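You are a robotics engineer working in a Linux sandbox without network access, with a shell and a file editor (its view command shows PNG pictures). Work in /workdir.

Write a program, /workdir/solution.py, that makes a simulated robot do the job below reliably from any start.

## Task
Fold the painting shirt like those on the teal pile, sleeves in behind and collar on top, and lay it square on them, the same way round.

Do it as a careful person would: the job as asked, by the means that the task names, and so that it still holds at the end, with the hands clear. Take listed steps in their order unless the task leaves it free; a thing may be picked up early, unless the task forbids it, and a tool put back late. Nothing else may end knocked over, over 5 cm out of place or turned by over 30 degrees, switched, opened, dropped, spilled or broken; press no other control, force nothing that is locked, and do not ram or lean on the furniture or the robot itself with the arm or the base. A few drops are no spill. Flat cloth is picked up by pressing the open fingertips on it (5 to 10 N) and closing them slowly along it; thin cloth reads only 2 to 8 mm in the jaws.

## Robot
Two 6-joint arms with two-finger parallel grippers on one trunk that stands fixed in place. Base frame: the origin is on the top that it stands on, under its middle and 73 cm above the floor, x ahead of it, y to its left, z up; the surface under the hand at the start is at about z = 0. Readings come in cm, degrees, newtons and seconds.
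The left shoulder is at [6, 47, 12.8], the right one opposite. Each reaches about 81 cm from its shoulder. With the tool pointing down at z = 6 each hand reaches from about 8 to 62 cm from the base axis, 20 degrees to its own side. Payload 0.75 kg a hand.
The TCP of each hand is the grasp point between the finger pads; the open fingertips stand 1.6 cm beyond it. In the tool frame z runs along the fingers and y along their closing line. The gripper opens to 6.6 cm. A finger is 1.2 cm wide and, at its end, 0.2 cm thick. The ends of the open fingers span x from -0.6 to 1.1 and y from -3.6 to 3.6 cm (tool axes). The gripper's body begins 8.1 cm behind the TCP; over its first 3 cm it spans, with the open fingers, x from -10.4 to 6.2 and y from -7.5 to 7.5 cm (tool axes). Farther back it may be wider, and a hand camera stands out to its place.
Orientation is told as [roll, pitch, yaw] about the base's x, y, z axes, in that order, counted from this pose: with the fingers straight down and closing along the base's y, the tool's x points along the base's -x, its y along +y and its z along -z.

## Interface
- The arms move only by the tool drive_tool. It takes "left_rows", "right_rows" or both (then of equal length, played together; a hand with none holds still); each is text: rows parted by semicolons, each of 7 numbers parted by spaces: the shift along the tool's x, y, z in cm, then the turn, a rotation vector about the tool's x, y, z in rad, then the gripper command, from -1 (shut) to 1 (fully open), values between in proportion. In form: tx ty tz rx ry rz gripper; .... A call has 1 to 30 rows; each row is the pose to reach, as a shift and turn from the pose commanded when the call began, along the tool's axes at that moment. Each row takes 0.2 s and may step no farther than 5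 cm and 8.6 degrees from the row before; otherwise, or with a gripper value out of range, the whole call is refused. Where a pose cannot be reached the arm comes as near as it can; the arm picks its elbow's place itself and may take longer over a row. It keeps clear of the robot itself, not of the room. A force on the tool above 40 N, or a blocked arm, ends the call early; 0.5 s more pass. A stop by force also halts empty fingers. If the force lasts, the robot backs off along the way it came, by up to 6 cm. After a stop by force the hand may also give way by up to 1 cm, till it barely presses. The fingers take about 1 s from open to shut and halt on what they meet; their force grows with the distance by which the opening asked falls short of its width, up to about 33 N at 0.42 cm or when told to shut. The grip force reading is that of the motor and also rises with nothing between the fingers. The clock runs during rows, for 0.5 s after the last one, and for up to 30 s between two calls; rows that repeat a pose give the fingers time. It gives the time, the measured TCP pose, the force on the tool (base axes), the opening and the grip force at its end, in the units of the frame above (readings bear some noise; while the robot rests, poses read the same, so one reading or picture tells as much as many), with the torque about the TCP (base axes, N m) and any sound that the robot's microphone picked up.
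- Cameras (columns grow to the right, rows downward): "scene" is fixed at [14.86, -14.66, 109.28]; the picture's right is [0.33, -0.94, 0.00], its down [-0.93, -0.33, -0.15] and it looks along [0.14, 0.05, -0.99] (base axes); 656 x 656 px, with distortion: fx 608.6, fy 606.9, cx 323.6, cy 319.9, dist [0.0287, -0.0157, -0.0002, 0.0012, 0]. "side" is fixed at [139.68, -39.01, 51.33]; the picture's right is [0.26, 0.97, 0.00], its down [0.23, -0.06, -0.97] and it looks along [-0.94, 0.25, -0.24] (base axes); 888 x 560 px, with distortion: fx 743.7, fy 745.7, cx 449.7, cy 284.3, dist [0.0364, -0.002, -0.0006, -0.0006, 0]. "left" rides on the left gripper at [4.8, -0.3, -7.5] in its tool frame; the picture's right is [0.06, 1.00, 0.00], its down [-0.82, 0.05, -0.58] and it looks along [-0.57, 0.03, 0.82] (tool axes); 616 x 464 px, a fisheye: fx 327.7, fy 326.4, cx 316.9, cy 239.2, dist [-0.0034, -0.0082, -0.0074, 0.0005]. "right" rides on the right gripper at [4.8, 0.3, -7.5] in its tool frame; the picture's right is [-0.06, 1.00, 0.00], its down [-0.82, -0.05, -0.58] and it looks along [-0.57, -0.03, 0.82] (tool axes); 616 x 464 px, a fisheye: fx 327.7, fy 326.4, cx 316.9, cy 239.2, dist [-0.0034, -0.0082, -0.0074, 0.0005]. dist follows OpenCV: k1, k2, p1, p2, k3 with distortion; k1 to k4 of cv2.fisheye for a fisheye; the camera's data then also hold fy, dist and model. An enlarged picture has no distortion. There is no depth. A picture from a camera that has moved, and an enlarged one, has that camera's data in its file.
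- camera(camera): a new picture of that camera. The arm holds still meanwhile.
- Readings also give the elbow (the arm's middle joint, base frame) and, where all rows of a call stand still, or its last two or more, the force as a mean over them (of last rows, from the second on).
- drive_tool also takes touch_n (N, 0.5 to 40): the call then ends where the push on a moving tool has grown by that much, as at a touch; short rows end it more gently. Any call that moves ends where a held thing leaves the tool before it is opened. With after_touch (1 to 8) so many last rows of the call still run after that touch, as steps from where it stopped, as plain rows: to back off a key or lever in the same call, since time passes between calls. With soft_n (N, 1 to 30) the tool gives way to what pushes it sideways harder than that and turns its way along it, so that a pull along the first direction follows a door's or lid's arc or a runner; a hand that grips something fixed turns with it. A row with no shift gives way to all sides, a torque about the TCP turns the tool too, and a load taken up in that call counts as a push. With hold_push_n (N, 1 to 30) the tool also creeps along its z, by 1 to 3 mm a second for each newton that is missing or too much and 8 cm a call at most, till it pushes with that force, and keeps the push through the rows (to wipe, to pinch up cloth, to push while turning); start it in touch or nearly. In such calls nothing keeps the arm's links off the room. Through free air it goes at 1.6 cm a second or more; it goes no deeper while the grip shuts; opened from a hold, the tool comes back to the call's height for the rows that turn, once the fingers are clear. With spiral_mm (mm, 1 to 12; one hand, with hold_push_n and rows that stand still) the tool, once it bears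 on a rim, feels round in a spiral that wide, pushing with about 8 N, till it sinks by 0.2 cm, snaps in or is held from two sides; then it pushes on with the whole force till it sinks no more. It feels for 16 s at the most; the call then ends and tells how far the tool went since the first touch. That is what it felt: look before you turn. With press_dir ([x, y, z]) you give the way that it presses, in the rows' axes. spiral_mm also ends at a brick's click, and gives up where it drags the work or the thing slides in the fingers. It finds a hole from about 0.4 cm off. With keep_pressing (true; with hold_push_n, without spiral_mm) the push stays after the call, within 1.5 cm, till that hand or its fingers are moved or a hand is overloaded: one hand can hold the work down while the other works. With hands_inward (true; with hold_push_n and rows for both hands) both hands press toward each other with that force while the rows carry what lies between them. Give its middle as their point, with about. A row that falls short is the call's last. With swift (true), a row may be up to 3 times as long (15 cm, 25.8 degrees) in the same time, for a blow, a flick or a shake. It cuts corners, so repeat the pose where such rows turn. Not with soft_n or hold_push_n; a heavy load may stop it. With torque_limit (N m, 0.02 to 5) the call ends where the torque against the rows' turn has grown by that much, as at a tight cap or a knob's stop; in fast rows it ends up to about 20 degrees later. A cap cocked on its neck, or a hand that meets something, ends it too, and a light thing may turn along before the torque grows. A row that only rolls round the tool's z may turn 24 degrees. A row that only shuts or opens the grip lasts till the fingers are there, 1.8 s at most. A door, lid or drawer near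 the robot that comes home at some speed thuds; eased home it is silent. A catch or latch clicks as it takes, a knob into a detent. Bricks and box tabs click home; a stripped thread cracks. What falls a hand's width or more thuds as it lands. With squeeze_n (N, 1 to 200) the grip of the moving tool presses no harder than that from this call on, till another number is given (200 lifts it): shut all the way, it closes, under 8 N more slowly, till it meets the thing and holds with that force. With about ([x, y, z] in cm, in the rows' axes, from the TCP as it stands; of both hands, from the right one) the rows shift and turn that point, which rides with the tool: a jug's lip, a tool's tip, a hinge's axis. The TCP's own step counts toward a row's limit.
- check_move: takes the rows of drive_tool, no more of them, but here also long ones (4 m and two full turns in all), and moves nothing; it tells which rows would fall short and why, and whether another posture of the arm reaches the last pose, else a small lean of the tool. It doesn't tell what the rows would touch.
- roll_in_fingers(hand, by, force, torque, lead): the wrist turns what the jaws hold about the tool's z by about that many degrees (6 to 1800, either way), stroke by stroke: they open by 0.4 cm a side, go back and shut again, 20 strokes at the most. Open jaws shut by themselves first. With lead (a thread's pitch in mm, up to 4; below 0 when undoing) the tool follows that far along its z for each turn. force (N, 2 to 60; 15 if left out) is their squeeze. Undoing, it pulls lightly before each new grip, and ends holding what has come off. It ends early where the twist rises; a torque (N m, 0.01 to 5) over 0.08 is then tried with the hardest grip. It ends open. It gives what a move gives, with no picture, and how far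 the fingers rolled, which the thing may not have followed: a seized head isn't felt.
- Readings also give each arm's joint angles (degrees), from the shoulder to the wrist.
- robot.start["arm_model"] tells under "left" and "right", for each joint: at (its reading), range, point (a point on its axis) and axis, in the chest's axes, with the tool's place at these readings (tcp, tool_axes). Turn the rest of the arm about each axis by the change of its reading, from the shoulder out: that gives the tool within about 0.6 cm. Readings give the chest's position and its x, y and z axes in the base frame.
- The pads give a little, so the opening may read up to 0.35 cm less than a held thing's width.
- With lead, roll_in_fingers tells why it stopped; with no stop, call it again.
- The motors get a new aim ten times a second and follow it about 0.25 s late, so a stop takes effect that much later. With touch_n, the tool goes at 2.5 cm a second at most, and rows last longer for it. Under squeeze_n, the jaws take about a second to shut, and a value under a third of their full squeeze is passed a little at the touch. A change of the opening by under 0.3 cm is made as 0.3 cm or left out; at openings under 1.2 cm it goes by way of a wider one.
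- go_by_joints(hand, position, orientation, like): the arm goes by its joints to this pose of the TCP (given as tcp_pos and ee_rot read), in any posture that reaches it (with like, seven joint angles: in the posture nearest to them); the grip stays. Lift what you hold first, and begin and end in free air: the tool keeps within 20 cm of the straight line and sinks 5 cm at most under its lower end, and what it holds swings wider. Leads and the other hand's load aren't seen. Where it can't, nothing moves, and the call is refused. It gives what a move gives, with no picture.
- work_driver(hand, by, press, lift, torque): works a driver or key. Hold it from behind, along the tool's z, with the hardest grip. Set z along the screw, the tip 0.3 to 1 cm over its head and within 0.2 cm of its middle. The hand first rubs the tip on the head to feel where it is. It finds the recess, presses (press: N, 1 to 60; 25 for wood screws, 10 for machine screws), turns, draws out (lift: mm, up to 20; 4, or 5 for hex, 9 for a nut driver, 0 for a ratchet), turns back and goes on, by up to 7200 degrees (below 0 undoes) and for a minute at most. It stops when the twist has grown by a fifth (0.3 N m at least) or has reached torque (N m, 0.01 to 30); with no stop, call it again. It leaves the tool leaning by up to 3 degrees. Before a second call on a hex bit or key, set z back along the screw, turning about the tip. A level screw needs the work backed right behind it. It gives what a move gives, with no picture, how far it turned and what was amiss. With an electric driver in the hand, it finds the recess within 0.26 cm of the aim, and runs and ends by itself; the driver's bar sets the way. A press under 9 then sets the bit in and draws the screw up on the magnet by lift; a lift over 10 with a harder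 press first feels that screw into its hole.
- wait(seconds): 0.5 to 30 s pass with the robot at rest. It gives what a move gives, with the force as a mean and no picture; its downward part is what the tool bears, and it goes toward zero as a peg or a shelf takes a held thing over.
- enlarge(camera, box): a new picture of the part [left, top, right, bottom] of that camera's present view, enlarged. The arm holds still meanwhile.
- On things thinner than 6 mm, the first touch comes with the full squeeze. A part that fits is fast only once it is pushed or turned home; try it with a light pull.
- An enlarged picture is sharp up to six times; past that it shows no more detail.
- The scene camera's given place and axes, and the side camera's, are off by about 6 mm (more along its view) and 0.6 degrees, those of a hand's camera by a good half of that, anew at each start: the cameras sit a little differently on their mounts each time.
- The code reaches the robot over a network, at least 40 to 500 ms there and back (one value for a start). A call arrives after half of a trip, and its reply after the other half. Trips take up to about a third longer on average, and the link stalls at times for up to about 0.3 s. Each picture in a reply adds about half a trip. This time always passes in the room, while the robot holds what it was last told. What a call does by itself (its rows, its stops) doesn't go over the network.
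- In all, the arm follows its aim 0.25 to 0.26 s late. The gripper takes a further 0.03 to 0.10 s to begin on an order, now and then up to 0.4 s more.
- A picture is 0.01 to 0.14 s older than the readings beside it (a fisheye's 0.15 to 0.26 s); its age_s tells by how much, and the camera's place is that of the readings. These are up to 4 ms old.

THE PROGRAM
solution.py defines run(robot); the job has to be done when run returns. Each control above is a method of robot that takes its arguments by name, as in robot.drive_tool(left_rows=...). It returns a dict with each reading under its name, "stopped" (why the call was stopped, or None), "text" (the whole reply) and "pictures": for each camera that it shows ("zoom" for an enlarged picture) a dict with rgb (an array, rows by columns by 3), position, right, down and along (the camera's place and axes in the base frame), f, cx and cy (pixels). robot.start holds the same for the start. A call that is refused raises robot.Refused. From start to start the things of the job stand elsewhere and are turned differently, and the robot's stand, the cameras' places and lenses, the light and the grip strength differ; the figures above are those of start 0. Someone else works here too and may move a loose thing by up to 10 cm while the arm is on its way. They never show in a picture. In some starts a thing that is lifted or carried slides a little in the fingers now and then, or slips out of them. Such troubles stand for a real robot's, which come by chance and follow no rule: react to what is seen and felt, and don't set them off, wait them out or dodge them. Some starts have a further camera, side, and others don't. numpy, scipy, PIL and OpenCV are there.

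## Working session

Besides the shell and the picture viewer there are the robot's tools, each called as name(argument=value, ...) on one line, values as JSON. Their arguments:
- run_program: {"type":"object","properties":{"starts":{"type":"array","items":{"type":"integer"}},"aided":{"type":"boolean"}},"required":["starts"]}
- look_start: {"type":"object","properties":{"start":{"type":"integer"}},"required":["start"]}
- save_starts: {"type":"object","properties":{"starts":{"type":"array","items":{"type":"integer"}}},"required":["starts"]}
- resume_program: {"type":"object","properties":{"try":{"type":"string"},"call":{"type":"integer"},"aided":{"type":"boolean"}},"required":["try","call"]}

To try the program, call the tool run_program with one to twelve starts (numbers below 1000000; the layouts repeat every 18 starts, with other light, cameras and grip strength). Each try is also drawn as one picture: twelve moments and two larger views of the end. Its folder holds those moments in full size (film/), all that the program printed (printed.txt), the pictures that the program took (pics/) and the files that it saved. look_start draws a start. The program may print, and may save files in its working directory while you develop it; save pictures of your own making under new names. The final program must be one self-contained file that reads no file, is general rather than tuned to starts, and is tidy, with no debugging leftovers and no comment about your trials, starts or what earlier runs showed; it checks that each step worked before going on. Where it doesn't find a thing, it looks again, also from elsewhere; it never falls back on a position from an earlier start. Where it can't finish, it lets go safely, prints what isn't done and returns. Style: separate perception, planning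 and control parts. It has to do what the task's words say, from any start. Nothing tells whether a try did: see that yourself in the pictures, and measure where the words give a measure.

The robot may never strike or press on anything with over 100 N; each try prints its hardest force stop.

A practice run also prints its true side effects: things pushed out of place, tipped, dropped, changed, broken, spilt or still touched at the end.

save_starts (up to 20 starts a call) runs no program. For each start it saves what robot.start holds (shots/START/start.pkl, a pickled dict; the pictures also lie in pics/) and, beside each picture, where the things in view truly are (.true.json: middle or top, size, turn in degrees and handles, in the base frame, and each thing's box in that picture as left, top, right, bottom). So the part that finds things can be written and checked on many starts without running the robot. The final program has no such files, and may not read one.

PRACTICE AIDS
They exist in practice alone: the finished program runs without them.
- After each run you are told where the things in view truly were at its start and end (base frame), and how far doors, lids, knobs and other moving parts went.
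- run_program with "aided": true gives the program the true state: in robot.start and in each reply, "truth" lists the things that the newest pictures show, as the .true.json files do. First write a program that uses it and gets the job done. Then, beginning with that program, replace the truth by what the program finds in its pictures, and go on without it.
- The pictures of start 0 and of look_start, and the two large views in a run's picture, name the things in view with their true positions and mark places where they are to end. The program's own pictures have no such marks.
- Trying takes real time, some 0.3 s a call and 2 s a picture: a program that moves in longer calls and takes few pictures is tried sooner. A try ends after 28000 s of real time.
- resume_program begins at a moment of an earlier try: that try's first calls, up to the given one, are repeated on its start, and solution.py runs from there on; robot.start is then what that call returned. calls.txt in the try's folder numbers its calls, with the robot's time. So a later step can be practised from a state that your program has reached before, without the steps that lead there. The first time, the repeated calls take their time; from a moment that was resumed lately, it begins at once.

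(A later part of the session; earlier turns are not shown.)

```bash
cd /workdir; sed -n 330,620p dev/s2_see.py; cat dev/dbg.py dev/exp.py dev/build.sh dev/ed.py
```

```text
    strip = np.array([(-inward, aside) for inward in np.arange(0.9, 3.3, 0.25) for aside in np.arange(-1.0, 1.1, 0.25)])
    _, first = neckline.shoulder(side, 8.5)
    for along in np.arange(8.0, 17.1, 0.5):
        point, out = neckline.shoulder(side, along + 0.5)
        creased = np.ptp(sample(shade, Place(point, bearing(out)).points(strip))) > 0.45
        if creased or out @ first < np.cos(np.radians(24.0)):
            return along - 0.5
    return 17.0


def outer_tips(mask, way):
    """The points that stick out of the cloth as (point, way out), first those far from its middle and that way."""
    edge, middle = outline(mask, 0.5), GRID[mask].mean(axis=0)
    reach = np.linalg.norm(edge - middle, axis=1)
    peaks = np.flatnonzero(reach == ndimage.maximum_filter1d(reach, int(5.0 / CELL), mode="wrap"))
    peaks = sorted(peaks, key=lambda k: -reach[k] - (edge[k] - middle) @ way)
    return [(edge[k], unit(edge[k] - middle)) for k in peaks]


def edge_along(mask, start, way, limit=40.0):
    """How far from start the cloth ends in the given direction."""
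    steps = np.arange(0.0, limit, 0.1)
    inside = np.flatnonzero(sample(mask, start + np.outer(steps, way)) > 0.4)
    return steps[inside[-1]] if len(inside) else 0.0


def polygon_mask(points):
    cells = np.round(16 * (np.asarray(points) - CORNER) / CELL).astype(np.int32)[:, ::-1]
    return cv2.fillPoly(np.zeros(GRID.shape[:2], np.uint8), [np.ascontiguousarray(cells)], 1, shift=4) > 0


def area(mask):
    return mask.sum() * CELL ** 2


@dataclass
class Spread:
    """A shirt lying lengthwise; the place's origin is between the collar's tips and its heading toward the hem."""
    place: Place
    mask: np.ndarray

    def side(self, side, ahead):
        """How far out from the middle line the cloth reaches."""
        return edge_along(self.mask, self.place.point(ahead), direction(self.place.heading + 90.0 * side), 30.0)

    def top(self, left):
        return 12.0 - edge_along(self.mask, self.place.point(12.0, left), direction(self.place.heading + 180.0), 18.0)

    def hem(self, left):
        return 25.0 + edge_along(self.mask, self.place.point(25.0, left), direction(self.place.heading), 25.0)

    def length(self):
        return np.median([self.hem(left) for left in range(-6, 7)])

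    def cuff(self, side):
        """The sleeve's upper outer corner, in the shirt's own axes."""
        edge = self.place.local(outline(self.mask))
        return edge[np.argmax(edge @ [-0.2, side] - 100.0 * (edge[:, 0] > 24.0))]

    def tucked(self, side):
        """How much of the sleeve's length doesn't show."""
        return CUFF[1] - side * self.cuff(side)[1]


def fit_shirt(view, mask, headings, folded=()):
    """Where the shirt's outline, without the sides that are folded in, fits the mask best."""
    distance, visible = CELL * signed_distance(mask), grown(view.seen, -1.0)
    model = resampled(np.vstack([WHOLE_SHIRT, WHOLE_SHIRT[:1]]), np.arange(0.0, 172.0, 1.0))
    for side in folded:
        model = model[side * model[:, 1] < FOLD_LINE - 2.0]
    weight = np.where(np.abs(model[:, 1]) > 16.5, 0.2, np.where(model[:, 0] > 42.0, 0.4, 1.0))
    middle, own_middle = GRID[mask].mean(axis=0), np.array([21.0, -3.6 * sum(folded)])

    def misfit(guess):
        place = Place(guess[:2], guess[2])
        points = place.points(model)
        return np.append(weight * sample(distance, points) * (0.2 + 0.8 * sample(visible, points)),
                         np.maximum(np.linalg.norm(place.points(own_middle) - middle) - 5.0, 0.0) * np.ones(30))

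    fits = [optimize.least_squares(misfit, [*Place(middle, heading).points(-own_middle), heading], loss="soft_l1",
                                   f_scale=0.5, x_scale=[1.0, 1.0, 3.0], max_nfev=30,
                                   jac=lambda guess: optimize.approx_fprime(guess, misfit, 0.1))
            for heading in headings]
    best = min(fits, key=lambda fit: fit.cost).x
    return Spread(Place(best[:2], wrapped(best[2])), mask)


def find_spread(view, mask, neckline, laid):
    """The shirt, if it lies at full length; laid tells that its collar is known to be toward the robot."""
    if area(mask) > 1000.0:
        spread = fit_shirt(view, mask, (-15.0, 15.0) if laid else np.arange(0.0, 360.0, 60.0))
        if area(mask & polygon_mask(spread.place.points(WHOLE_SHIRT))) > 0.85 * area(mask):
            return spread
    if laid or neckline.misfit < 0.3:
        spread = fit_strip(Spread(neckline.place if neckline.misfit < 0.3 else
                                  Place(np.array([GRID[mask][:, 0].min(), GRID[mask][:, 1].mean()]), 0.0), mask))
        if spread.hem(0.0) > 33.0 and spread.top(0.0) < 4.0:
            return spread
    return None


def wrinkled(view, spread, first, last):
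    """The area of the body, between these distances from the collar, on which light and shade show folds."""
    body = polygon_mask(spread.place.points([(first, -12.0), (first, 12.0), (last, 12.0), (last, -12.0)]))
    ridges = ndimage.gaussian_filter(view.shade, 0.35 / CELL) - ndimage.gaussian_filter(view.shade, 1.2 / CELL)
    return area(body & grown(spread.mask, -2.5) & (np.abs(ridges) > 0.05))


def open_faults(view, spread):
    """What keeps the shirt from lying open, as shares of what can be put up with; the cuffs may be tucked under."""
    whole = polygon_mask(spread.place.points(WHOLE_SHIRT))
    ahead, out = np.moveaxis(spread.place.local(GRID), -1, 0)
    hem = max(np.median([spread.hem(left) for left in range(-12, 13, 2)]), HEM[0] - 3.5)
    missing = grown(whole, -1.0) & ~spread.mask & view.seen & (np.abs(out) < HEM[1]) & (ahead < hem - 1.0)
    return {"body": area(missing) / 12.0,
            "sleeves": max(map(spread.tucked, (1, -1))) / MOST_TUCKED,
            "collar": max(wrinkled(view, spread, 4.0, 14.0) / 22.0, spread.top(0.0) / 3.5),
            "wrinkles": wrinkled(view, spread, 14.0, 38.0) / 36.0,
            "beyond": area(spread.mask & ~grown(whole, 1.5)) / 30.0}


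def side_fold_faults(spread, side):
    rows = np.arange(5.0, 40.0, 1.0)
    edge = np.array([spread.side(side, row) for row in rows])
    slope, middle = np.polyfit(rows - 22.0, edge, 1)
    return {"off the line": abs(middle - FOLD_LINE) / 2.0, "askew": max(slope / 2.5, -slope / 4.5) * 42.0,
            "uneven": np.abs(edge - middle - slope * (rows - 22.0)).max() / 1.8}


def fit_strip(spread):
    """The shirt with its sides folded in, placed by its long edges and its collar."""
    rows = np.arange(6.0, 38.0, 1.0)
    middles = [(spread.side(1, row) - spread.side(-1, row)) / 2 for row in rows]
    slope, offset = np.polyfit(rows, middles, 1)
    strip = Spread(Place(spread.place.point(0.0, offset), spread.place.heading + np.degrees(np.arctan(slope))),
                   spread.mask)
    tips = np.mean([min(strip.top(side * out) for out in np.arange(3.0, 8.0, 0.25)) for side in (1, -1)])
    return Spread(Place(strip.place.point(tips), strip.place.heading), spread.mask)


def strip_faults(strip):
    sides = np.array([[strip.side(side, row) for row in np.arange(4.0, 40.0, 1.0)] for side in (1, -1)])
    width = np.median(sides.sum(axis=0))
    return {"width": abs(width + 0.4 - 2 * PILE_HALF[1]) / 2.2,
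            "bulge": (sides.max() - width / 2) / 1.8,
            "dent": (width / 2 - sides.min()) / 3.0,
            "length": max(strip.length() - HEM[0], min(HEM[0], NEAREST_EDGE - strip.place.origin[0]) - strip.length()) / 3.0}


@dataclass
class Box:
    """A rectangle that cloth fills, and by how much the outline departs from it."""
    place: Place
    half: np.ndarray
    sticking_out: float
    hollow: float


def fit_box(mask, guess):
    """The box, turned by about guess, that the mask fills; its rear end may be ragged."""
    edge, fits = outline(mask), []
    for heading in guess + np.arange(-20.0, 20.1, 1.0):
        local = Place(np.zeros(2), heading).local(edge)
        low, high = np.percentile(local, [[3, 12], [88, 88]], axis=0)[:, [0, 1], [0, 1]]
        beyond = np.max(np.maximum(low - local, local - high), axis=1)
        fits.append((np.mean(np.minimum(np.abs(beyond), 1.5)), heading, low, high, beyond))
    _, heading, low, high, beyond = min(fits, key=lambda fit: fit[0])
    place = Place(Place(np.zeros(2), heading).points((low + high) / 2), wrapped(heading))
    return Box(place, (high - low) / 2 + 0.1, beyond.max(), -beyond.min())


@dataclass
class Packet:
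    """The folded shirt; the place's origin is its middle and its heading points to the fold."""
    place: Place
    half: np.ndarray
    flower: Place
    faults: dict

    def moved_to(self, flower):
        """The same packet with its flower there, and turned by less than an eighth."""
        flower = Place(flower.origin, self.flower.heading + wrapped(flower.heading - self.flower.heading, 90.0))
        return Packet(self.place.moved_like(self.flower, flower), self.half, flower, self.faults)

    @property
    def margin(self):
        """How far its flower is from the fold."""
        return self.half[0] - self.place.local(self.flower.origin)[0]


def ridged(view, mask, box):
    """The area on top of a folded shirt, apart from its flower and collar, on which the shading shows ridges."""
    ahead, aside = np.moveaxis(box.place.local(GRID), -1, 0)
    ahead += box.half[0]
    plain = (grown(mask, -1.25) & ~grown(grown(view.petals != 0, 2.0), -1.25) & (ahead > 3.0)
             & (np.hypot(ahead / 8.5, aside / 6.8) > 1.0))
    fine, coarse = (ndimage.gaussian_filter(view.shade * plain, width / CELL)
                    / np.maximum(ndimage.gaussian_filter(1.0 * plain, width / CELL), 1e-3) for width in (0.3, 1.5))
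    return area(plain & (np.abs(fine - coarse) > 0.08))


def flower_on(view, mask):
    """The clearest flower on the cloth as (clearness, place), or None."""
    return next((found for found in find_flowers(view) if sample(mask, [found[1].origin])[0] > 0.5), None)


def fit_packet(view, mask):
    """The folded shirt with its faults, as shares of what can be put up with; None if its flower isn't on top."""
    found = flower_on(view, mask)
    if found is None:
        return None
    clearness, flower = found
    quarters = np.round((bearing(flower.origin - GRID[mask].mean(axis=0)) - flower.heading) / 90)
    box = fit_box(mask, flower.heading + 90.0 * quarters)
    ahead, aside = box.place.local(outline(mask)).T
    tips = np.mean([ahead[side * aside > 2.0].min(initial=0.0) for side in (1, -1)])
    half = np.array([(box.half[0] - tips) / 2, box.half[1]])
    place = Place(box.place.point(box.half[0] - half[0]), box.place.heading)
    return Packet(place, half, flower, {
        "length": abs(half[0] - PILE_HALF[0]) / 1.2, "width": abs(half[1] - PILE_HALF[1]) / 1.2,
        "sticking out": box.sticking_out / 1.5, "hollow": box.hollow / 3.5,
        "fold": abs(half[0] - place.local(flower.origin)[0] - FLOWER_MARGIN) / 2.2,
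        "off the middle": abs(place.local(flower.origin)[1]) / 2.0,
        "ridges": ridged(view, mask, box) / 27.0, "creased flower": 0.33 / clearness})


def footprint(mask, eye, top):
    """The ground that an upright thing covers, from a mask that is true to scale at its top but takes in its sides."""
    return mask & (sample(mask, eye[:2] + (GRID - eye[:2]) * (1.0 - (top - 0.5) / eye[2])) > 0.5)


def followed(packet, view, pile):
    """The packet where its flower now is: that one trails the pile's own, if it doesn't hide it."""
    flowers = [flower for _, flower in find_flowers(view) if outside(pile, PILE_HALF, flower.origin) < 25.0]
    return packet.moved_to(min(flowers, key=lambda flower: pile.local(flower.origin)[0])) if flowers else None


def flower_miss(view, expected):
    """The way from the flower that lies near the expected point to this point; none if there is no such flower."""
    misses = (expected - flower.origin for _, flower in find_flowers(view))
    return next((miss for miss in misses if np.linalg.norm(miss) < 3.5), np.zeros(2))


def stack_faults(view, mask, packet):
    """What is amiss with the pile and the packet on it, seen as one."""
    stack = fit_packet(view, mask)
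    if stack is None:
        return {"no flower on top": np.inf}
    return {"short of the fold": (stack.margin - packet.margin) / 1.5, "sticking out": stack.faults["sticking out"] / 1.3,
            **{name: stack.faults[name] for name in ("length", "width", "ridges", "creased flower")}}


@dataclass
class Sprawl:
    """What can be told of a shirt that has yet to be opened out; spread and neckline may be None."""
    mask: np.ndarray
    spread: Spread
    neckline: Neckline
    reaches: dict
    face_up: bool
    faults: dict

    @property
    def lengthwise(self):
        """Whether it lies at full length before the robot, collar first."""
        place = self.spread and self.spread.place
        return place is not None and abs(place.heading) < 25.0 and place.origin[0] < 18.0 and abs(place.origin[1]) < 14.0


def survey(view, mask, laid, collar=None):
    """What the view tells; collar is where that has just been set down, if it has."""
    neckline, flower = find_neckline(mask), flower_on(view, mask)
    if collar is not None and (neckline.misfit > 0.3 or neckline.place.differs(collar)[0] > 6.0):
        neckline = Neckline(collar, 0.0, neckline.edge)
    spread, face_up = find_spread(view, mask, neckline, laid), flower is not None and flower[0] > 0.22
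    if spread is not None:
        if neckline.misfit > 0.28 or neckline.place.differs(spread.place)[0] > 6.0:
            neckline = Neckline(spread.place, 0.0, neckline.edge)
        return Sprawl(mask, spread, neckline, {side: neckline.reach(side) for side in (1, -1)}, face_up,
                      open_faults(view, spread))
    packet = fit_packet(view, mask) if face_up and area(mask) < 500.0 else None
    if packet is not None and packet.faults["hollow"] < 1.3 and packet.faults["width"] < 2.0:
        neckline = Neckline(Place(packet.place.point(-packet.half[0]), packet.place.heading), 0.0, neckline.edge)
        return Sprawl(mask, None, neckline, {1: 8.5, -1: 8.5}, face_up, {})
    if neckline.misfit > 0.3:
        return Sprawl(mask, None, None, {}, face_up, {})
    return Sprawl(mask, None, neckline, {side: clean_shoulder(view, neckline, side) for side in (1, -1)}, face_up, {})
# ---- dev only
import time, json, traceback, pickle
_LIMIT=3300; _T0 = time.time(); _S={'n':0,'im':None,'cams':[],'truth':{}}
def LOG(*a):
    with open('log.txt','a') as f: f.write(' '.join(map(str,a))+'\n')
def F(v,n=1): return str(np.round(np.asarray(v,float),n).tolist()).replace(' ','')
def FD(d): return ' '.join('%s %.2f'%kv for kv in d.items())
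def PL(p): return 'None' if p is None else F([*p.origin,p.heading])
def after(owner,name,fn,before=None):
    g=globals(); f=g[name] if owner is None else getattr(owner,name)
    def w(*a,**k):
        if before: before(*a,**k)
        r=f(*a,**k); fn(r,*a,**k); return r
    if owner is None: g[name]=w
    else: setattr(owner,name,w)
def _drive(t,self,steps,push=None,**o):
    LOG('    drive #%d t%.1f n%d'%(_S['n'],self.reading['time'],len(next(iter(steps.values())))),o.get('hold_push_n',push or ''),*['%s tip%s err%s F%s o%.2f'%(h[0],F(self.pose(h).tip),F(self.pose(h).position-s[-1][0].position),F(self.reading[h+'_contact_force'],0),self.opening(h)) for h,s in steps.items()],self.reading['stopped'] and (self.reading['stopped']+' '.join(F(self.reading[h+'_joint angles'],0) for h in HANDS)) or '',*[l for l in self.reading['text'].splitlines() if 'out of reach' in l])
after(Arms,'drive',_drive)
after(Arms,'go_by_joints',lambda r,s,h,p: s.reading['stopped'] and LOG('  GO stopped',h,F(p.tip),s.reading['stopped']))
def _ortho(cam,z):
    px=project(cam,lifted(GRID,z)); im=cv2.remap(np.ascontiguousarray(cam['rgb'][...,::-1]),px[...,0].astype('f4'),px[...,1].astype('f4'),cv2.INTER_LINEAR); im[~in_picture(cam,px)]=0; return im
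_of=TopView.of.__func__
def _of2(cls,cam,z):
    im=_ortho(cam,z)
    if cam.get('model')=='fisheye': g=_S['im'].sum(2)==0; _S['im'][g]=im[g]
    else: _S['im']=im; _S['name']='v%03d_%s.png'%(_S['n'],_S.get('step','')); _S['marks']=[]
    _save(); return _of(cls,cam,z)
TopView.of=classmethod(_of2)
def _save():
    im=cv2.resize(_S['im'],None,fx=2,fy=2)
    for P,c in _S['marks']:
        q=((np.atleast_2d(P)-CORNER)/CELL*2+0.5)[:,::-1].round().astype(np.int32)
        cv2.polylines(im,[q],False,c,1) if len(q)>1 else cv2.circle(im,tuple(int(v) for v in q[0]),2,c,-1)
    cv2.imwrite(_S['name'],im[::-1,::-1])
def MARK(P,c=(0,0,255)):
    if _S['im'] is not None: _S['marks'].append((np.asarray(P,float),c)); _save()
def RECT(p,h,c=(0,0,255)): MARK(p.points(h*np.array([[1,1],[1,-1],[-1,-1],[-1,1],[1,1]])),c)
def TP(): return [F([*t['centre'][:2],t['yaw']-90]) for k,t in sorted(_S['truth'].items()) if 'folded' in k]
def TS():
    t=_S['truth'].get('teal painting shirt'); return '' if not t else 'true mid%s corners%s neck%s top%s open%s'%(F(t['centre']),F(t['own_corners']),F(t['neck']),t['top_z'],t['lies_open'])
after(None,'mounting_error',lambda r,c: LOG('calib 1',F(r,2)))
after(None,'matched',lambda r,c,v,z: LOG('  wrist shift',F(r['position']-c['position']),'turn %.1f'%np.degrees(np.arccos(min(1,np.dot(unit(r['along']),unit(c['along'])))))))
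after(Eyes,'stack',lambda r,*a,**k: (LOG('stack',PL(r),'true',TP()),r and RECT(r,PILE_HALF)))
after(Eyes,'shirt',lambda r,*a,**k: LOG('look #%d area %.0f'%(_S['n'],area(r[1])),TS()))
after(None,'find_neckline',lambda r,*a,**k: LOG('neck',PL(r.place),'%.2f'%r.misfit))
def _shift(r,cam,mask,around,z):
    LOG('  shift',F(r,2)); st=np.arange(7,-7,-0.07); near=np.stack(np.meshgrid(st,st,indexing='ij'),-1); px=project(cam,lifted(around+near,z))
    im=cv2.remap(np.ascontiguousarray(cam['rgb'][...,::-1]),px[...,0].astype('f4'),px[...,1].astype('f4'),cv2.INTER_LINEAR); im[~in_picture(cam,px)]//=2
    for d,c in ((0*r,(255,0,0)),(r,(0,0,255))):
        m=(sample(mask,around+near-d)>0.5).astype('u1'); im[cv2.dilate(m,np.ones((2,2),'u1'))>m]=c
    cv2.imwrite('w%03d_%s.png'%(_S['n'],_S.get('step','')),im)
after(None,'edge_shift',_shift)
after(None,'open_faults',lambda r,v,s: LOG('OPEN',FD(r)))
after(None,'fit_shirt',lambda r,v,m,h,f=(): (LOG('FIT',PL(r.place),'cuffs',F([r.cuff(1),r.cuff(-1)])),MARK(r.place.points(WHOLE_SHIRT),(0,200,255))))
def _edges(s): return ' '.join(F([s.side(d,a) for a in (5,10,16,22,28,34,40)]) for d in (1,-1))
after(None,'side_fold_faults',lambda r,s,d: LOG('SIDE',FD(r),_edges(s)))
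after(None,'strip_faults',lambda r,s: (LOG('STRIP',PL(s.place),FD(r),_edges(s)),MARK(s.place.points([(0,0),(42.9,0)]))))
after(None,'fit_packet',lambda p,v,m: p and (LOG('PACKET',PL(p.place),F(2*p.half),'flower',F(p.place.local(p.flower.origin)),FD(p.faults)),RECT(p.place,p.half,(255,0,255))))
after(Arms,'sweep',lambda *a,**k: None,lambda s,h,p: LOG('  table',h,'?',F(p[0].tip),F(p[0].lean,0)))
after(None,'pile_moved',lambda r,v,p: r and LOG('PILE MOVED?'))
after(None,'find_spread',lambda r,*a: r and LOG('SPREAD',PL(r.place)))
after(None,'shoulder_pinches',lambda r,n,re: LOG('REACHES',re[1],re[-1]))
after(Folder,'held_place',lambda r,s,g,f: LOG('HELD',PL(r),'goal',PL(g),TS()))
_print=print
def print(*a): LOG('PRINT',*a); _print(*a)
after(None,'plan_pushes',lambda r,*a,**k: LOG('pushes',r and ' | '.join('%s w%d s%d l%.0f t%.0f c%.1f ->%s'%(p.pusher()[0][0]+str(int(p.pusher()[1])),wrapped(p.way-p.slant),p.slant,p.length,p.turn,p.contact,PL(p.place())) for p in r)))
after(Arms,'take_hold',lambda g,s,h,p,**k: LOG('  pinched','%s%s want%s lean%s o%.2f'%(h[0],F(g.tip),F(p.spot),F(p.pose.lean,0),s.opening(h))))
after(None,'fit_box',lambda r,m,g: (LOG('box',PL(r.place),F(2*r.half),'out %.1f'%r.sticking_out,TP()),RECT(r.place,r.half)))
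after(Arms,'pinch',lambda *a,**k: None,lambda s,p,*a,**k: [MARK([q.spot,q.spot+q.out*q.opening],(255,0,0)) for q in p.values()])
def _step(C,n):
    def b(s,*a,**k): _S['step']=n; LOG('==',n,'#%d t%.0f real %.0f'%(_S['n'],s.arms.reading['time'],time.time()-_T0))
    after(C,n,lambda *a,**k: None,b)
for _c,_ns in ((Bench,'let_go'),(Spreader,'run seek_collar reposition lay_out turn_round'),(Folder,'fold_side fold_in_half'),(Stacker,'turn_packet dock_pile lay_on_pile')):
    for _n in _ns.split(): _step(_c,_n)
def _mv(n):
    def b(s,*a,**k): _S['step']=n if _S.get('step')!='fold_side' else 'fold_side'; LOG('--',n,'#%d t%.0f'%(_S['n'],s.reading['time']))
    after(Arms,n,lambda *a,**k: None,b)
_mv('slide'); _mv('stroke')
after(None,'half_fold_paths',lambda r,s,g,d: LOG('DRAWN %.1f len %.1f'%(d,s.length()),TS()))
after(None,'remedies',lambda r,s: LOG('remedies',r,s.reaches))
after(None,'followed',lambda r,p,v,pile: r and (LOG('ONPILE',F([*pile.local(r.place.origin),wrapped(r.place.heading-pile.heading)]),REL(),TP()),RECT(r.place,r.half,(255,0,255)),RECT(pile,PILE_HALF)))
def REL():
    t=_S['truth'].get('teal painting shirt'); p=_S['truth'].get('folded teal shirtTrue')
    if not t or not p: return ''
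    P=Place(np.array(p['centre'][:2]),p['yaw']-90); L=lambda q: F(P.local(np.array(q)[...,:2]))
    return 'REL mid%s hem%s cuffs%s neck%s top%s'%(L(t['centre']),L(t['own_corners'][:2]),L(t['own_corners'][2:]),L(t['neck']),t['top_z'])
def _above(s,name):
    s.arms.park(); h='left' if s.pile.origin[1]>8 else 'right'; s.arms.go(h,viewing_pose(h,s.pile.origin)); s.arms.set_jaws([h],6.6); c=s.eyes.picture(h); s.arms.park(); 'side' in s.eyes.robot.start['pictures'] and s.eyes.picture('side')
    _S['im']=_ortho(c,6.0); _S['name']='v%03d_%s.png'%(_S['n'],name); _S['marks']=[]; _save(); LOG(name,REL())
def _ret(s):
    if s.home is not None: _S['step']='return_pile'; LOG('== return_pile #%d real %.0f'%(_S['n'],time.time()-_T0))
    if s.on_pile: _above(s.bench,'laid')
after(Stacker,'return_pile',lambda r,s: s.on_pile and LOG('FINAL',REL(),PL(s.bench.pile),'home',PL(s.home)),_ret)
class Spy:
    def __init__(s,r): s._r=r; s.start=r.start; s.Refused=r.Refused
    def __getattr__(s,k):
        f=getattr(s._r,k)
        def g(**kw):
            if time.time()-_T0>_LIMIT: raise KeyboardInterrupt
            try: r=f(**kw)
            except s.Refused as e: LOG('REFUSED',k,kw.get('hand'),F(kw.get('position',0)),e); raise
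            _S['n']+=1
            for t in r.get('truth') or []: _S['truth'][t['name']+(str(t['centre'][2]>2) if 'folded' in t['name'] else '')]=t
            return r
        return g
_run=run
def run(robot):
    robot=Spy(robot)
    try: experiment(robot) if 'experiment' in globals() else _run(robot)
    except BaseException as e:
        LOG(traceback.format_exc()); print('EXC',repr(e)[:200])
    LOG('END #%d real %.0f'%(_S['n'],time.time()-_T0))
_FP={0: [14.86, -14.66, 109.28], 1: [-0.96, -0.22, 110.61], 2: [11.9, 16.52, 116.32], 3: [-7.65, 8.43, 136.4], 4: [-2.18, 5.75, 107.18], 5: [-3.74, 10.3, 106.59], 6: [16.48, 12.44, 114.14], 7: [8.49, 17.46, 88.36], 8: [-5.85, 14.39, 105.68], 9: [-8.29, -11.41, 103.61], 10: [-0.38, 0.68, 113.34], 11: [6.02, 8.12, 89.16], 12: [-3.02, 6.51, 105.41], 13: [-4.51, 3.42, 109.61], 14: [-7.17, 11.01, 144.82], 15: [6.53, 20.49, 88.11], 16: [-4.22, 19.62, 105.92], 17: [14.99, -0.91, 113.63], 18: [-6.52, -11.62, 109.51], 19: [5.85, 1.25, 111.35], 20: [-6.79, 11.32, 109.6], 21: [12.23, -2.82, 108.97], 22: [-3.24, 24.18, 90.94], 23: [-9.41, -8.35, 102.65], 24: [-1.09, 4.05, 108.2], 25: [10.16, -11.18, 109.63], 26: [-13.09, 15.18, 106.98], 27: [-0.36, 12.17, 104.15], 28: [11.0, 1.35, 116.41], 29: [2.25, 9.89, 87.77], 30: [-12.63, 5.23, 141.08], 31: [1.98, 4.24, 103.42], 32: [4.19, 2.8, 107.59], 33: [-10.32, -9.83, 101.18], 34: [6.39, 25.15, 106.98], 35: [-7.84, -8.87, 115.68], 36: [6.52, -0.04, 107.82], 37: [-0.8, -4.09, 104.1]}
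def START(robot):
    p=np.array(robot.start['pictures']['scene']['position'])
    k=min(_FP,key=lambda k:np.linalg.norm(p-_FP[k])); return k if np.linalg.norm(p-_FP[k])<0.02 else -1
after(None,'flower_miss',lambda r,v,e: LOG('MISS',F(r),F([c for c,_ in find_flowers(v)],2),TP(),REL()))
def experiment(robot):
    s=START(robot); g=globals()
    if s%2: g['CLIMB']=((22,10.,None),(14,15.,None),(8.4,15.,None))+CLIMB[2:]
    Arms.CLEARANCE=(0.25,0.5)[s//2%2]
    def check(self,faults,what):
        n=max(faults,key=faults.get); LOG('CHECK',what,FD(faults))
        if faults[n]>(1.1 if 'side' in what else 1.3 if 'on the pile' not in what else 3): raise Setback(f"{what} ({n})")
    Bench.check=check
    LOG('VARIANT',s,CLIMB,Arms.CLEARANCE); _run(robot)
#!/bin/bash
# build.sh expfile : solution.py = parts + debug + experiment
cd /workdir; cat dev/s[0-9]_*.py dev/dbg.py $1 > solution.py; python3 -m py_compile solution.py && date
def sub(f,old,new,end=None):
    s=open(f).read()
    if end: old=s[s.index(old):s.index(end,s.index(old))]
    assert s.count(old)==1,(f,old,s.count(old))
    open(f,'w').write(s.replace(old,new))
def tail(f,start,new):
    s=open(f).read(); open(f,'w').write(s[:s.index(start)]+new)
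S1,S2,S3,S4,S5,DBG=['/workdir/dev/%s.py'%n for n in('s1_head','s2_see','s3_control','s4_plan','s5_job','dbg')]
```

```bash
cd /workdir; grep -n "==\|PRINT\|pinched\|CHECK\|shift" runs/058_start16/log.txt | cut -c1-220 | head -120
```

```text
4:== run #4 t3 real 7
7:== seek_collar #5 t3 real 9
9:  shift [0.5,-0.25]
14:  pinched l[21.3,14.0,0.2] want[21.2,14.1] lean[0.0,0.0] o0.29
21:== lay_out #17 t26 real 114
23:  shift [-0.0,0.25]
24:  shift [0.25,-0.25]
29:  pinched l[26.8,16.0,0.2] want[26.6,16.2] lean[8.0,-12.0] o0.29
32:  pinched r[31.3,-3.1,0.5] want[31.1,-3.3] lean[4.0,12.0] o0.36
45:== lay_out #36 t65 real 289
47:  shift [-0.25,-0.0]
48:  shift [-0.25,-0.0]
53:  pinched l[11.2,8.8,0.6] want[11.1,9.1] lean[-10.0,-33.0] o0.49
56:  pinched r[12.4,-11.8,0.7] want[12.3,-11.9] lean[-8.0,23.0] o0.30
67:== fold_side #55 t107 real 472
78:  shift [-0.25,-0.0]
79:  shift [0.5,-0.5]
84:  pinched l[16.2,12.3,0.1] want[16.2,12.5] lean[0.0,0.0] o0.25
87:  pinched r[46.9,4.8,0.9] want[46.8,4.7] lean[30.0,16.0] o0.27
96:== fold_side #83 t168 real 778
100:CHECK the first side isn't folded well off the line 0.11 askew 0.28 uneven 0.13
109:CHECK the first side isn't folded well off the line 0.53 askew 0.03 uneven 0.17
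111:  shift [-0.25,-0.5]
112:  shift [0.25,-0.75]
117:  pinched r[15.4,-14.3,0.3] want[15.4,-14.4] lean[0.0,0.0] o0.27
120:  pinched l[46.5,-7.4,0.8] want[46.4,-7.3] lean[34.0,-20.0] o0.30
129:== fold_in_half #113 t225 real 963
132:CHECK the sides aren't folded well width 0.41 bulge 0.17 dent 0.13 length 0.13
134:  shift [-0.0,-0.0]
135:  shift [-0.25,-0.0]
140:  pinched l[11.5,8.7,0.6] want[11.5,9.0] lean[-12.0,-28.0] o0.42
143:  pinched r[11.4,-4.7,0.9] want[11.5,-4.9] lean[-14.0,27.0] o0.46
151:== turn_packet #134 t262 real 1116
155:CHECK the folded shirt isn't neat length 0.57 width 0.43 sticking out 0.41 hollow 0.55 fold 0.08 off the middle 0.33 ridges 0.13 creased flower 0.70
157:  shift [-0.5,-0.0]
162:  pinched r[31.0,4.1,0.4] want[31.0,4.1] lean[5.0,2.0] o0.36
172:CHECK the folded shirt isn't neat length 0.43 width 0.33 sticking out 0.37 hollow 0.53 fold 0.12 off the middle 0.24 ridges 0.33 creased flower 0.76
173:== dock_pile #152 t301 real 1313
182:PRINT Pushing anew: stopped in row 19 (left hand): the force on the tool passed its limit at 40 N (the readings are from after the stop); the commanded pose is now the measured one
183:== let_go #160 t318 real 1327
205:== lay_on_pile #184 t366 real 1369
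209:CHECK the folded shirt isn't neat length 0.43 width 0.32 sticking out 0.37 hollow 0.53 fold 0.13 off the middle 0.23 ridges 0.33 creased flower 0.76
211:  shift [-0.5,1.25]
212:  shift [-0.25,-0.5]
217:  pinched l[19.5,-1.1,0.3] want[19.5,-1.3] lean[5.0,-25.0] o0.13
221:  pinched r[26.2,-14.5,0.8] want[26.2,-14.5] lean[-13.0,26.0] o0.70
226:  pinched l[19.5,-1.0,0.5] want[19.5,-1.3] lean[-2.0,-26.0] o0.13
232:  pinched l[19.5,-1.3,0.4] want[19.5,-1.3] lean[11.0,-24.0] o0.17
234:PRINT Drawing anew: the jaws took too little cloth
236:== let_go #208 t403 real 1608
244:CHECK the folded shirt isn't neat length 0.35 width 0.41 sticking out 0.30 hollow 0.55 fold 0.16 off the middle 0.17 ridges 0.26 creased flower 0.68
246:  shift [-0.5,1.0]
247:  shift [-0.0,-0.5]
252:  pinched l[19.4,-1.3,0.3] want[19.4,-1.4] lean[5.0,-25.0] o0.13
256:  pinched r[25.9,-14.8,0.7] want[25.8,-14.9] lean[-13.0,26.0] o0.63
261:  pinched l[19.7,-1.1,0.5] want[19.4,-1.4] lean[-2.0,-26.0] o0.15
267:  pinched l[19.4,-1.0,0.4] want[19.4,-1.4] lean[11.0,-24.0] o0.15
269:PRINT Drawing anew: the jaws took too little cloth
271:== let_go #237 t450 real 1805
279:CHECK the folded shirt isn't neat length 0.32 width 0.46 sticking out 0.20 hollow 0.53 fold 0.18 off the middle 0.13 ridges 0.22 creased flower 0.67
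281:  shift [-0.5,1.25]
282:  shift [-0.0,-0.5]
287:  pinched l[19.5,-1.5,0.3] want[19.5,-1.6] lean[5.0,-25.0] o0.15
291:  pinched r[25.6,-15.2,0.7] want[25.5,-15.3] lean[-12.0,27.0] o0.65
296:  pinched l[19.6,-1.2,0.5] want[19.5,-1.6] lean[-2.0,-26.0] o0.11
302:  pinched l[19.3,-1.4,0.4] want[19.5,-1.6] lean[11.0,-24.0] o0.17
304:PRINT Drawing anew: the jaws took too little cloth
306:== let_go #266 t496 real 1965
314:CHECK the folded shirt isn't neat length 0.31 width 0.51 sticking out 0.26 hollow 0.56 fold 0.19 off the middle 0.13 ridges 0.15 creased flower 0.67
316:  shift [-0.25,1.0]
317:  shift [-0.0,-0.5]
322:  pinched l[19.7,-2.1,0.2] want[19.7,-2.0] lean[5.0,-25.0] o0.13
326:  pinched r[25.0,-15.8,0.8] want[24.9,-16.0] lean[-10.0,28.0] o0.53
331:  pinched l[19.6,-1.8,0.5] want[19.7,-2.0] lean[-2.0,-26.0] o0.11
337:  pinched l[19.7,-1.7,0.4] want[19.7,-2.0] lean[11.0,-24.0] o0.15
339:PRINT Drawing anew: the jaws took too little cloth
341:== let_go #295 t543 real 2117
346:PRINT This attempt has failed: the shirt can't be drawn onto the pile
347:== let_go #300 t552 real 2137
349:== return_pile #301 real 2138
370:== run #323 t601 real 2174
375:PRINT Spreading anew: the left hand can't reach [ 5.7 -8.   0. ]
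376:== let_go #324 t601 real 2176
382:PRINT Spreading anew: the left hand can't reach [ 5.8 -7.9  0. ]
383:== let_go #326 t604 real 2178
389:== reposition #328 t606 real 2180
391:  shift [-0.5,0.75]
396:  pinched r[20.3,-3.0,0.8] want[20.3,-3.1] lean[0.0,0.0] o0.46
405:== lay_out #340 t627 real 2243
407:  shift [-0.0,-0.0]
408:  shift [-0.0,-0.25]
413:  pinched l[23.8,9.0,0.8] want[23.8,9.2] lean[-10.0,-26.0] o0.53
416:  pinched r[24.5,-3.7,1.2] want[24.4,-3.9] lean[-10.0,24.0] o0.51
427:== turn_round #359 t668 real 2395
430:  shift [-0.0,-0.0]
431:  shift [-0.5,0.25]
436:  pinched l[8.8,4.4,0.4] want[8.8,4.6] lean[-22.0,-17.0] o0.44
439:  pinched r[8.9,-9.8,0.8] want[8.9,-10.0] lean[-18.0,15.0] o0.49
447:== lay_out #377 t708 real 2524
449:  shift [0.5,-0.5]
450:  shift [0.25,-0.75]
455:  pinched l[21.6,-2.1,0.5] want[21.5,-2.0] lean[4.0,-2.0] o0.42
458:  pinched r[36.9,-3.1,0.6] want[36.8,-3.1] lean[0.0,-0.0] o0.44
472:== lay_out #397 t752 real 2700
474:  shift [-0.0,-0.25]
475:  shift [-1.25,0.75]
480:  pinched l[10.9,13.2,0.6] want[10.8,13.5] lean[-12.0,-15.0] o0.51
483:  pinched r[9.1,-4.3,0.8] want[9.2,-4.6] lean[-20.0,17.0] o0.23
495:PRINT Spreading anew: the left hand can't reach [7.9 6.1 0. ]
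496:== let_go #416 t800 real 2868
504:PRINT Spreading anew: the left hand can't reach [7.9 6.  0. ]
505:== let_go #418 t802 real 2871
512:== reposition #420 t804 real 2874
536:== lay_out #438 t840 real 2948
538:  shift [0.25,-0.0]
539:  shift [-0.25,-0.0]
544:  pinched l[19.5,6.7,0.2] want[19.4,7.0] lean[-4.0,-12.0] o0.34
547:  pinched r[23.1,-12.5,0.4] want[23.0,-12.7] lean[-6.0,8.0] o0.21
558:== fold_side #457 t883 real 3061
569:  shift [-0.25,-0.0]
```

```bash
cd /workdir; cat dev/b.py dev/lg.sh dev/lays.py; ls runs/058_start16 | head -100 | tr '\n' ' '
```

```text
"""b.py RUN pattern [index] [box]: montage of one top view per start of a batch -> dev/m1.png"""
import sys,glob,cv2,numpy as np,os,re
run,pat=sys.argv[1],sys.argv[2]; idx=int(sys.argv[3]) if len(sys.argv)>3 else -1
x0,x1,y0,y1=[float(v) for v in os.environ.get('B','0,58,-34,42').split(',')]; k=float(os.environ.get('S',0.62)); C=int(os.environ.get('C',4))
only=os.environ.get('ONLY'); ims=[]
for d in sorted(glob.glob('/workdir/runs/%s_start*'%run),key=lambda d:int(re.findall(r'start(\d+)',d)[0])):
    s=re.findall(r'start(\d+)',d)[0]
    if only and s not in only.split(','): continue
    f=sorted(glob.glob(d+'/v*%s*.png'%pat))
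    try: fs=f if idx==99 else [f[idx]]
    except IndexError: continue
    for f in fs:
        im=cv2.imread(f); H,W=im.shape[:2]
        im=im[int(H-(x1+8)*8):int(H-(x0+8)*8),int(W-(y1+50)*8):int(W-(y0+50)*8)]; im=cv2.resize(im,None,fx=k,fy=k,interpolation=cv2.INTER_AREA)
        cv2.putText(im,s+' '+os.path.basename(f)[:-4],(3,14),0,0.45,(255,255,255),2); cv2.putText(im,s+' '+os.path.basename(f)[:-4],(3,14),0,0.45,(0,0,0),1); ims.append(im)
while len(ims)%C: ims.append(0*ims[0])
cv2.imwrite('/workdir/dev/m1.png',np.vstack([np.hstack(ims[i:i+C]) for i in range(0,len(ims),C)]))
#!/bin/bash
# lg.sh RUN from-pattern starts...
r=$1; p=$2; shift; shift
for s in "$@"; do echo "### $s"; sed -n "/$p/,\$p" /workdir/runs/${r}_start$s/log.txt | grep -v "drive #\|calib\|wrist shift\|^look\|^  File\|^    \|^Traceback\|^$" | sed 's/ real [0-9]*//' | cut -c1-${W:-170}; done
import sys,glob,re
for run in sys.argv[1:]:
  for d in sorted(glob.glob(f'/workdir/runs/{run}_start*'),key=lambda d:int(d.split('start')[1])):
    out=[];cl=[]
    for l in open(d+'/log.txt'):
        if l.startswith('== fold_side'): out.append('F')
        if l.startswith('== seek'): out.append('D')
        if l.startswith('== repos'): out.append('M')
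        if l.startswith('== turn_r'): out.append('U')
        if l.startswith('-- slide'): out.append('S')
        if l.startswith('== let_go'): out.append('X')
        if l.startswith('REACHES'): cl=l.split()[1:]
        if l.startswith('FINAL'): out.append('OK')
        if l.startswith('-- stroke'): out.append('B')
        if l.startswith('== fold_in'): out.append('H')
        if l.startswith('== turn_p'): out.append('T')
        if l.startswith('== dock'): out.append('K')
        if l.startswith('== lay_on'): out.append('P')
        if l.startswith('== return'): out.append('R')
        if l.startswith('PRINT'): out.append('<'+l.strip().split(': ',1)[-1][:60]+'>')
        if l.startswith('END'): out.append(l.strip())
        if len(cl)==2: out.append('L(%s,%s)'%tuple(c.replace('.0','') for c in cl)); cl=[]
        if l.startswith('OPEN'): out.append('['+' '.join('%.1f'%float(v) for v in re.findall(r'-?\d+\.\d+',l))+']')
    print(d.split('/')[-1][:3],d.split('start')[1],' '.join(out))
calls.txt film film.png log.txt pics printed.txt solution.py v004_.png v005_run.png v017_seek_collar.png v036_lay_out.png v055_lay_out.png v056_fold_side.png v065_fold_side.png v079_fold_side.png v086_fold_side.png v095_fold_side.png v109_fold_side.png v116_fold_in_half.png v130_fold_in_half.png v137_turn_packet.png v152_turn_packet.png v153_dock_pile.png v164_let_go.png v174_let_go.png v184_let_go.png v185_lay_on_pile.png v213_let_go.png v214_let_go.png v242_let_go.png v243_let_go.png v271_let_go.png v272_let_go.png v300_let_go.png v302_return_pile.png v303_return_pile.png v313_return_pile.png v323_return_pile.png v324_run.png v326_let_go.png v328_let_go.png v340_reposition.png v359_lay_out.png v377_turn_round.png v397_lay_out.png v416_lay_out.png v418_let_go.png v420_let_go.png v429_slide.png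 v438_slide.png v457_lay_out.png v458_fold_side.png v467_fold_side.png v481_fold_side.png v488_fold_side.png v497_fold_side.png v511_fold_side.png w008_seek_collar.png w021_lay_out.png w022_lay_out.png w040_lay_out.png w041_lay_out.png w069_fold_side.png w070_fold_side.png w099_fold_side.png w100_fold_side.png w120_fold_in_half.png w121_fold_in_half.png w140_turn_packet.png w189_lay_on_pile.png w190_lay_on_pile.png w218_let_go.png w219_let_go.png w247_let_go.png w248_let_go.png w276_let_go.png w277_let_go.png w331_reposition.png w344_lay_out.png w345_lay_out.png w363_turn_round.png w364_turn_round.png w381_lay_out.png w382_lay_out.png w401_lay_out.png w402_lay_out.png w442_lay_out.png w443_lay_out.png w471_fold_side.png w472_fold_side.png w501_fold_side.png w502_fold_side.png # Notes (dev only)
```

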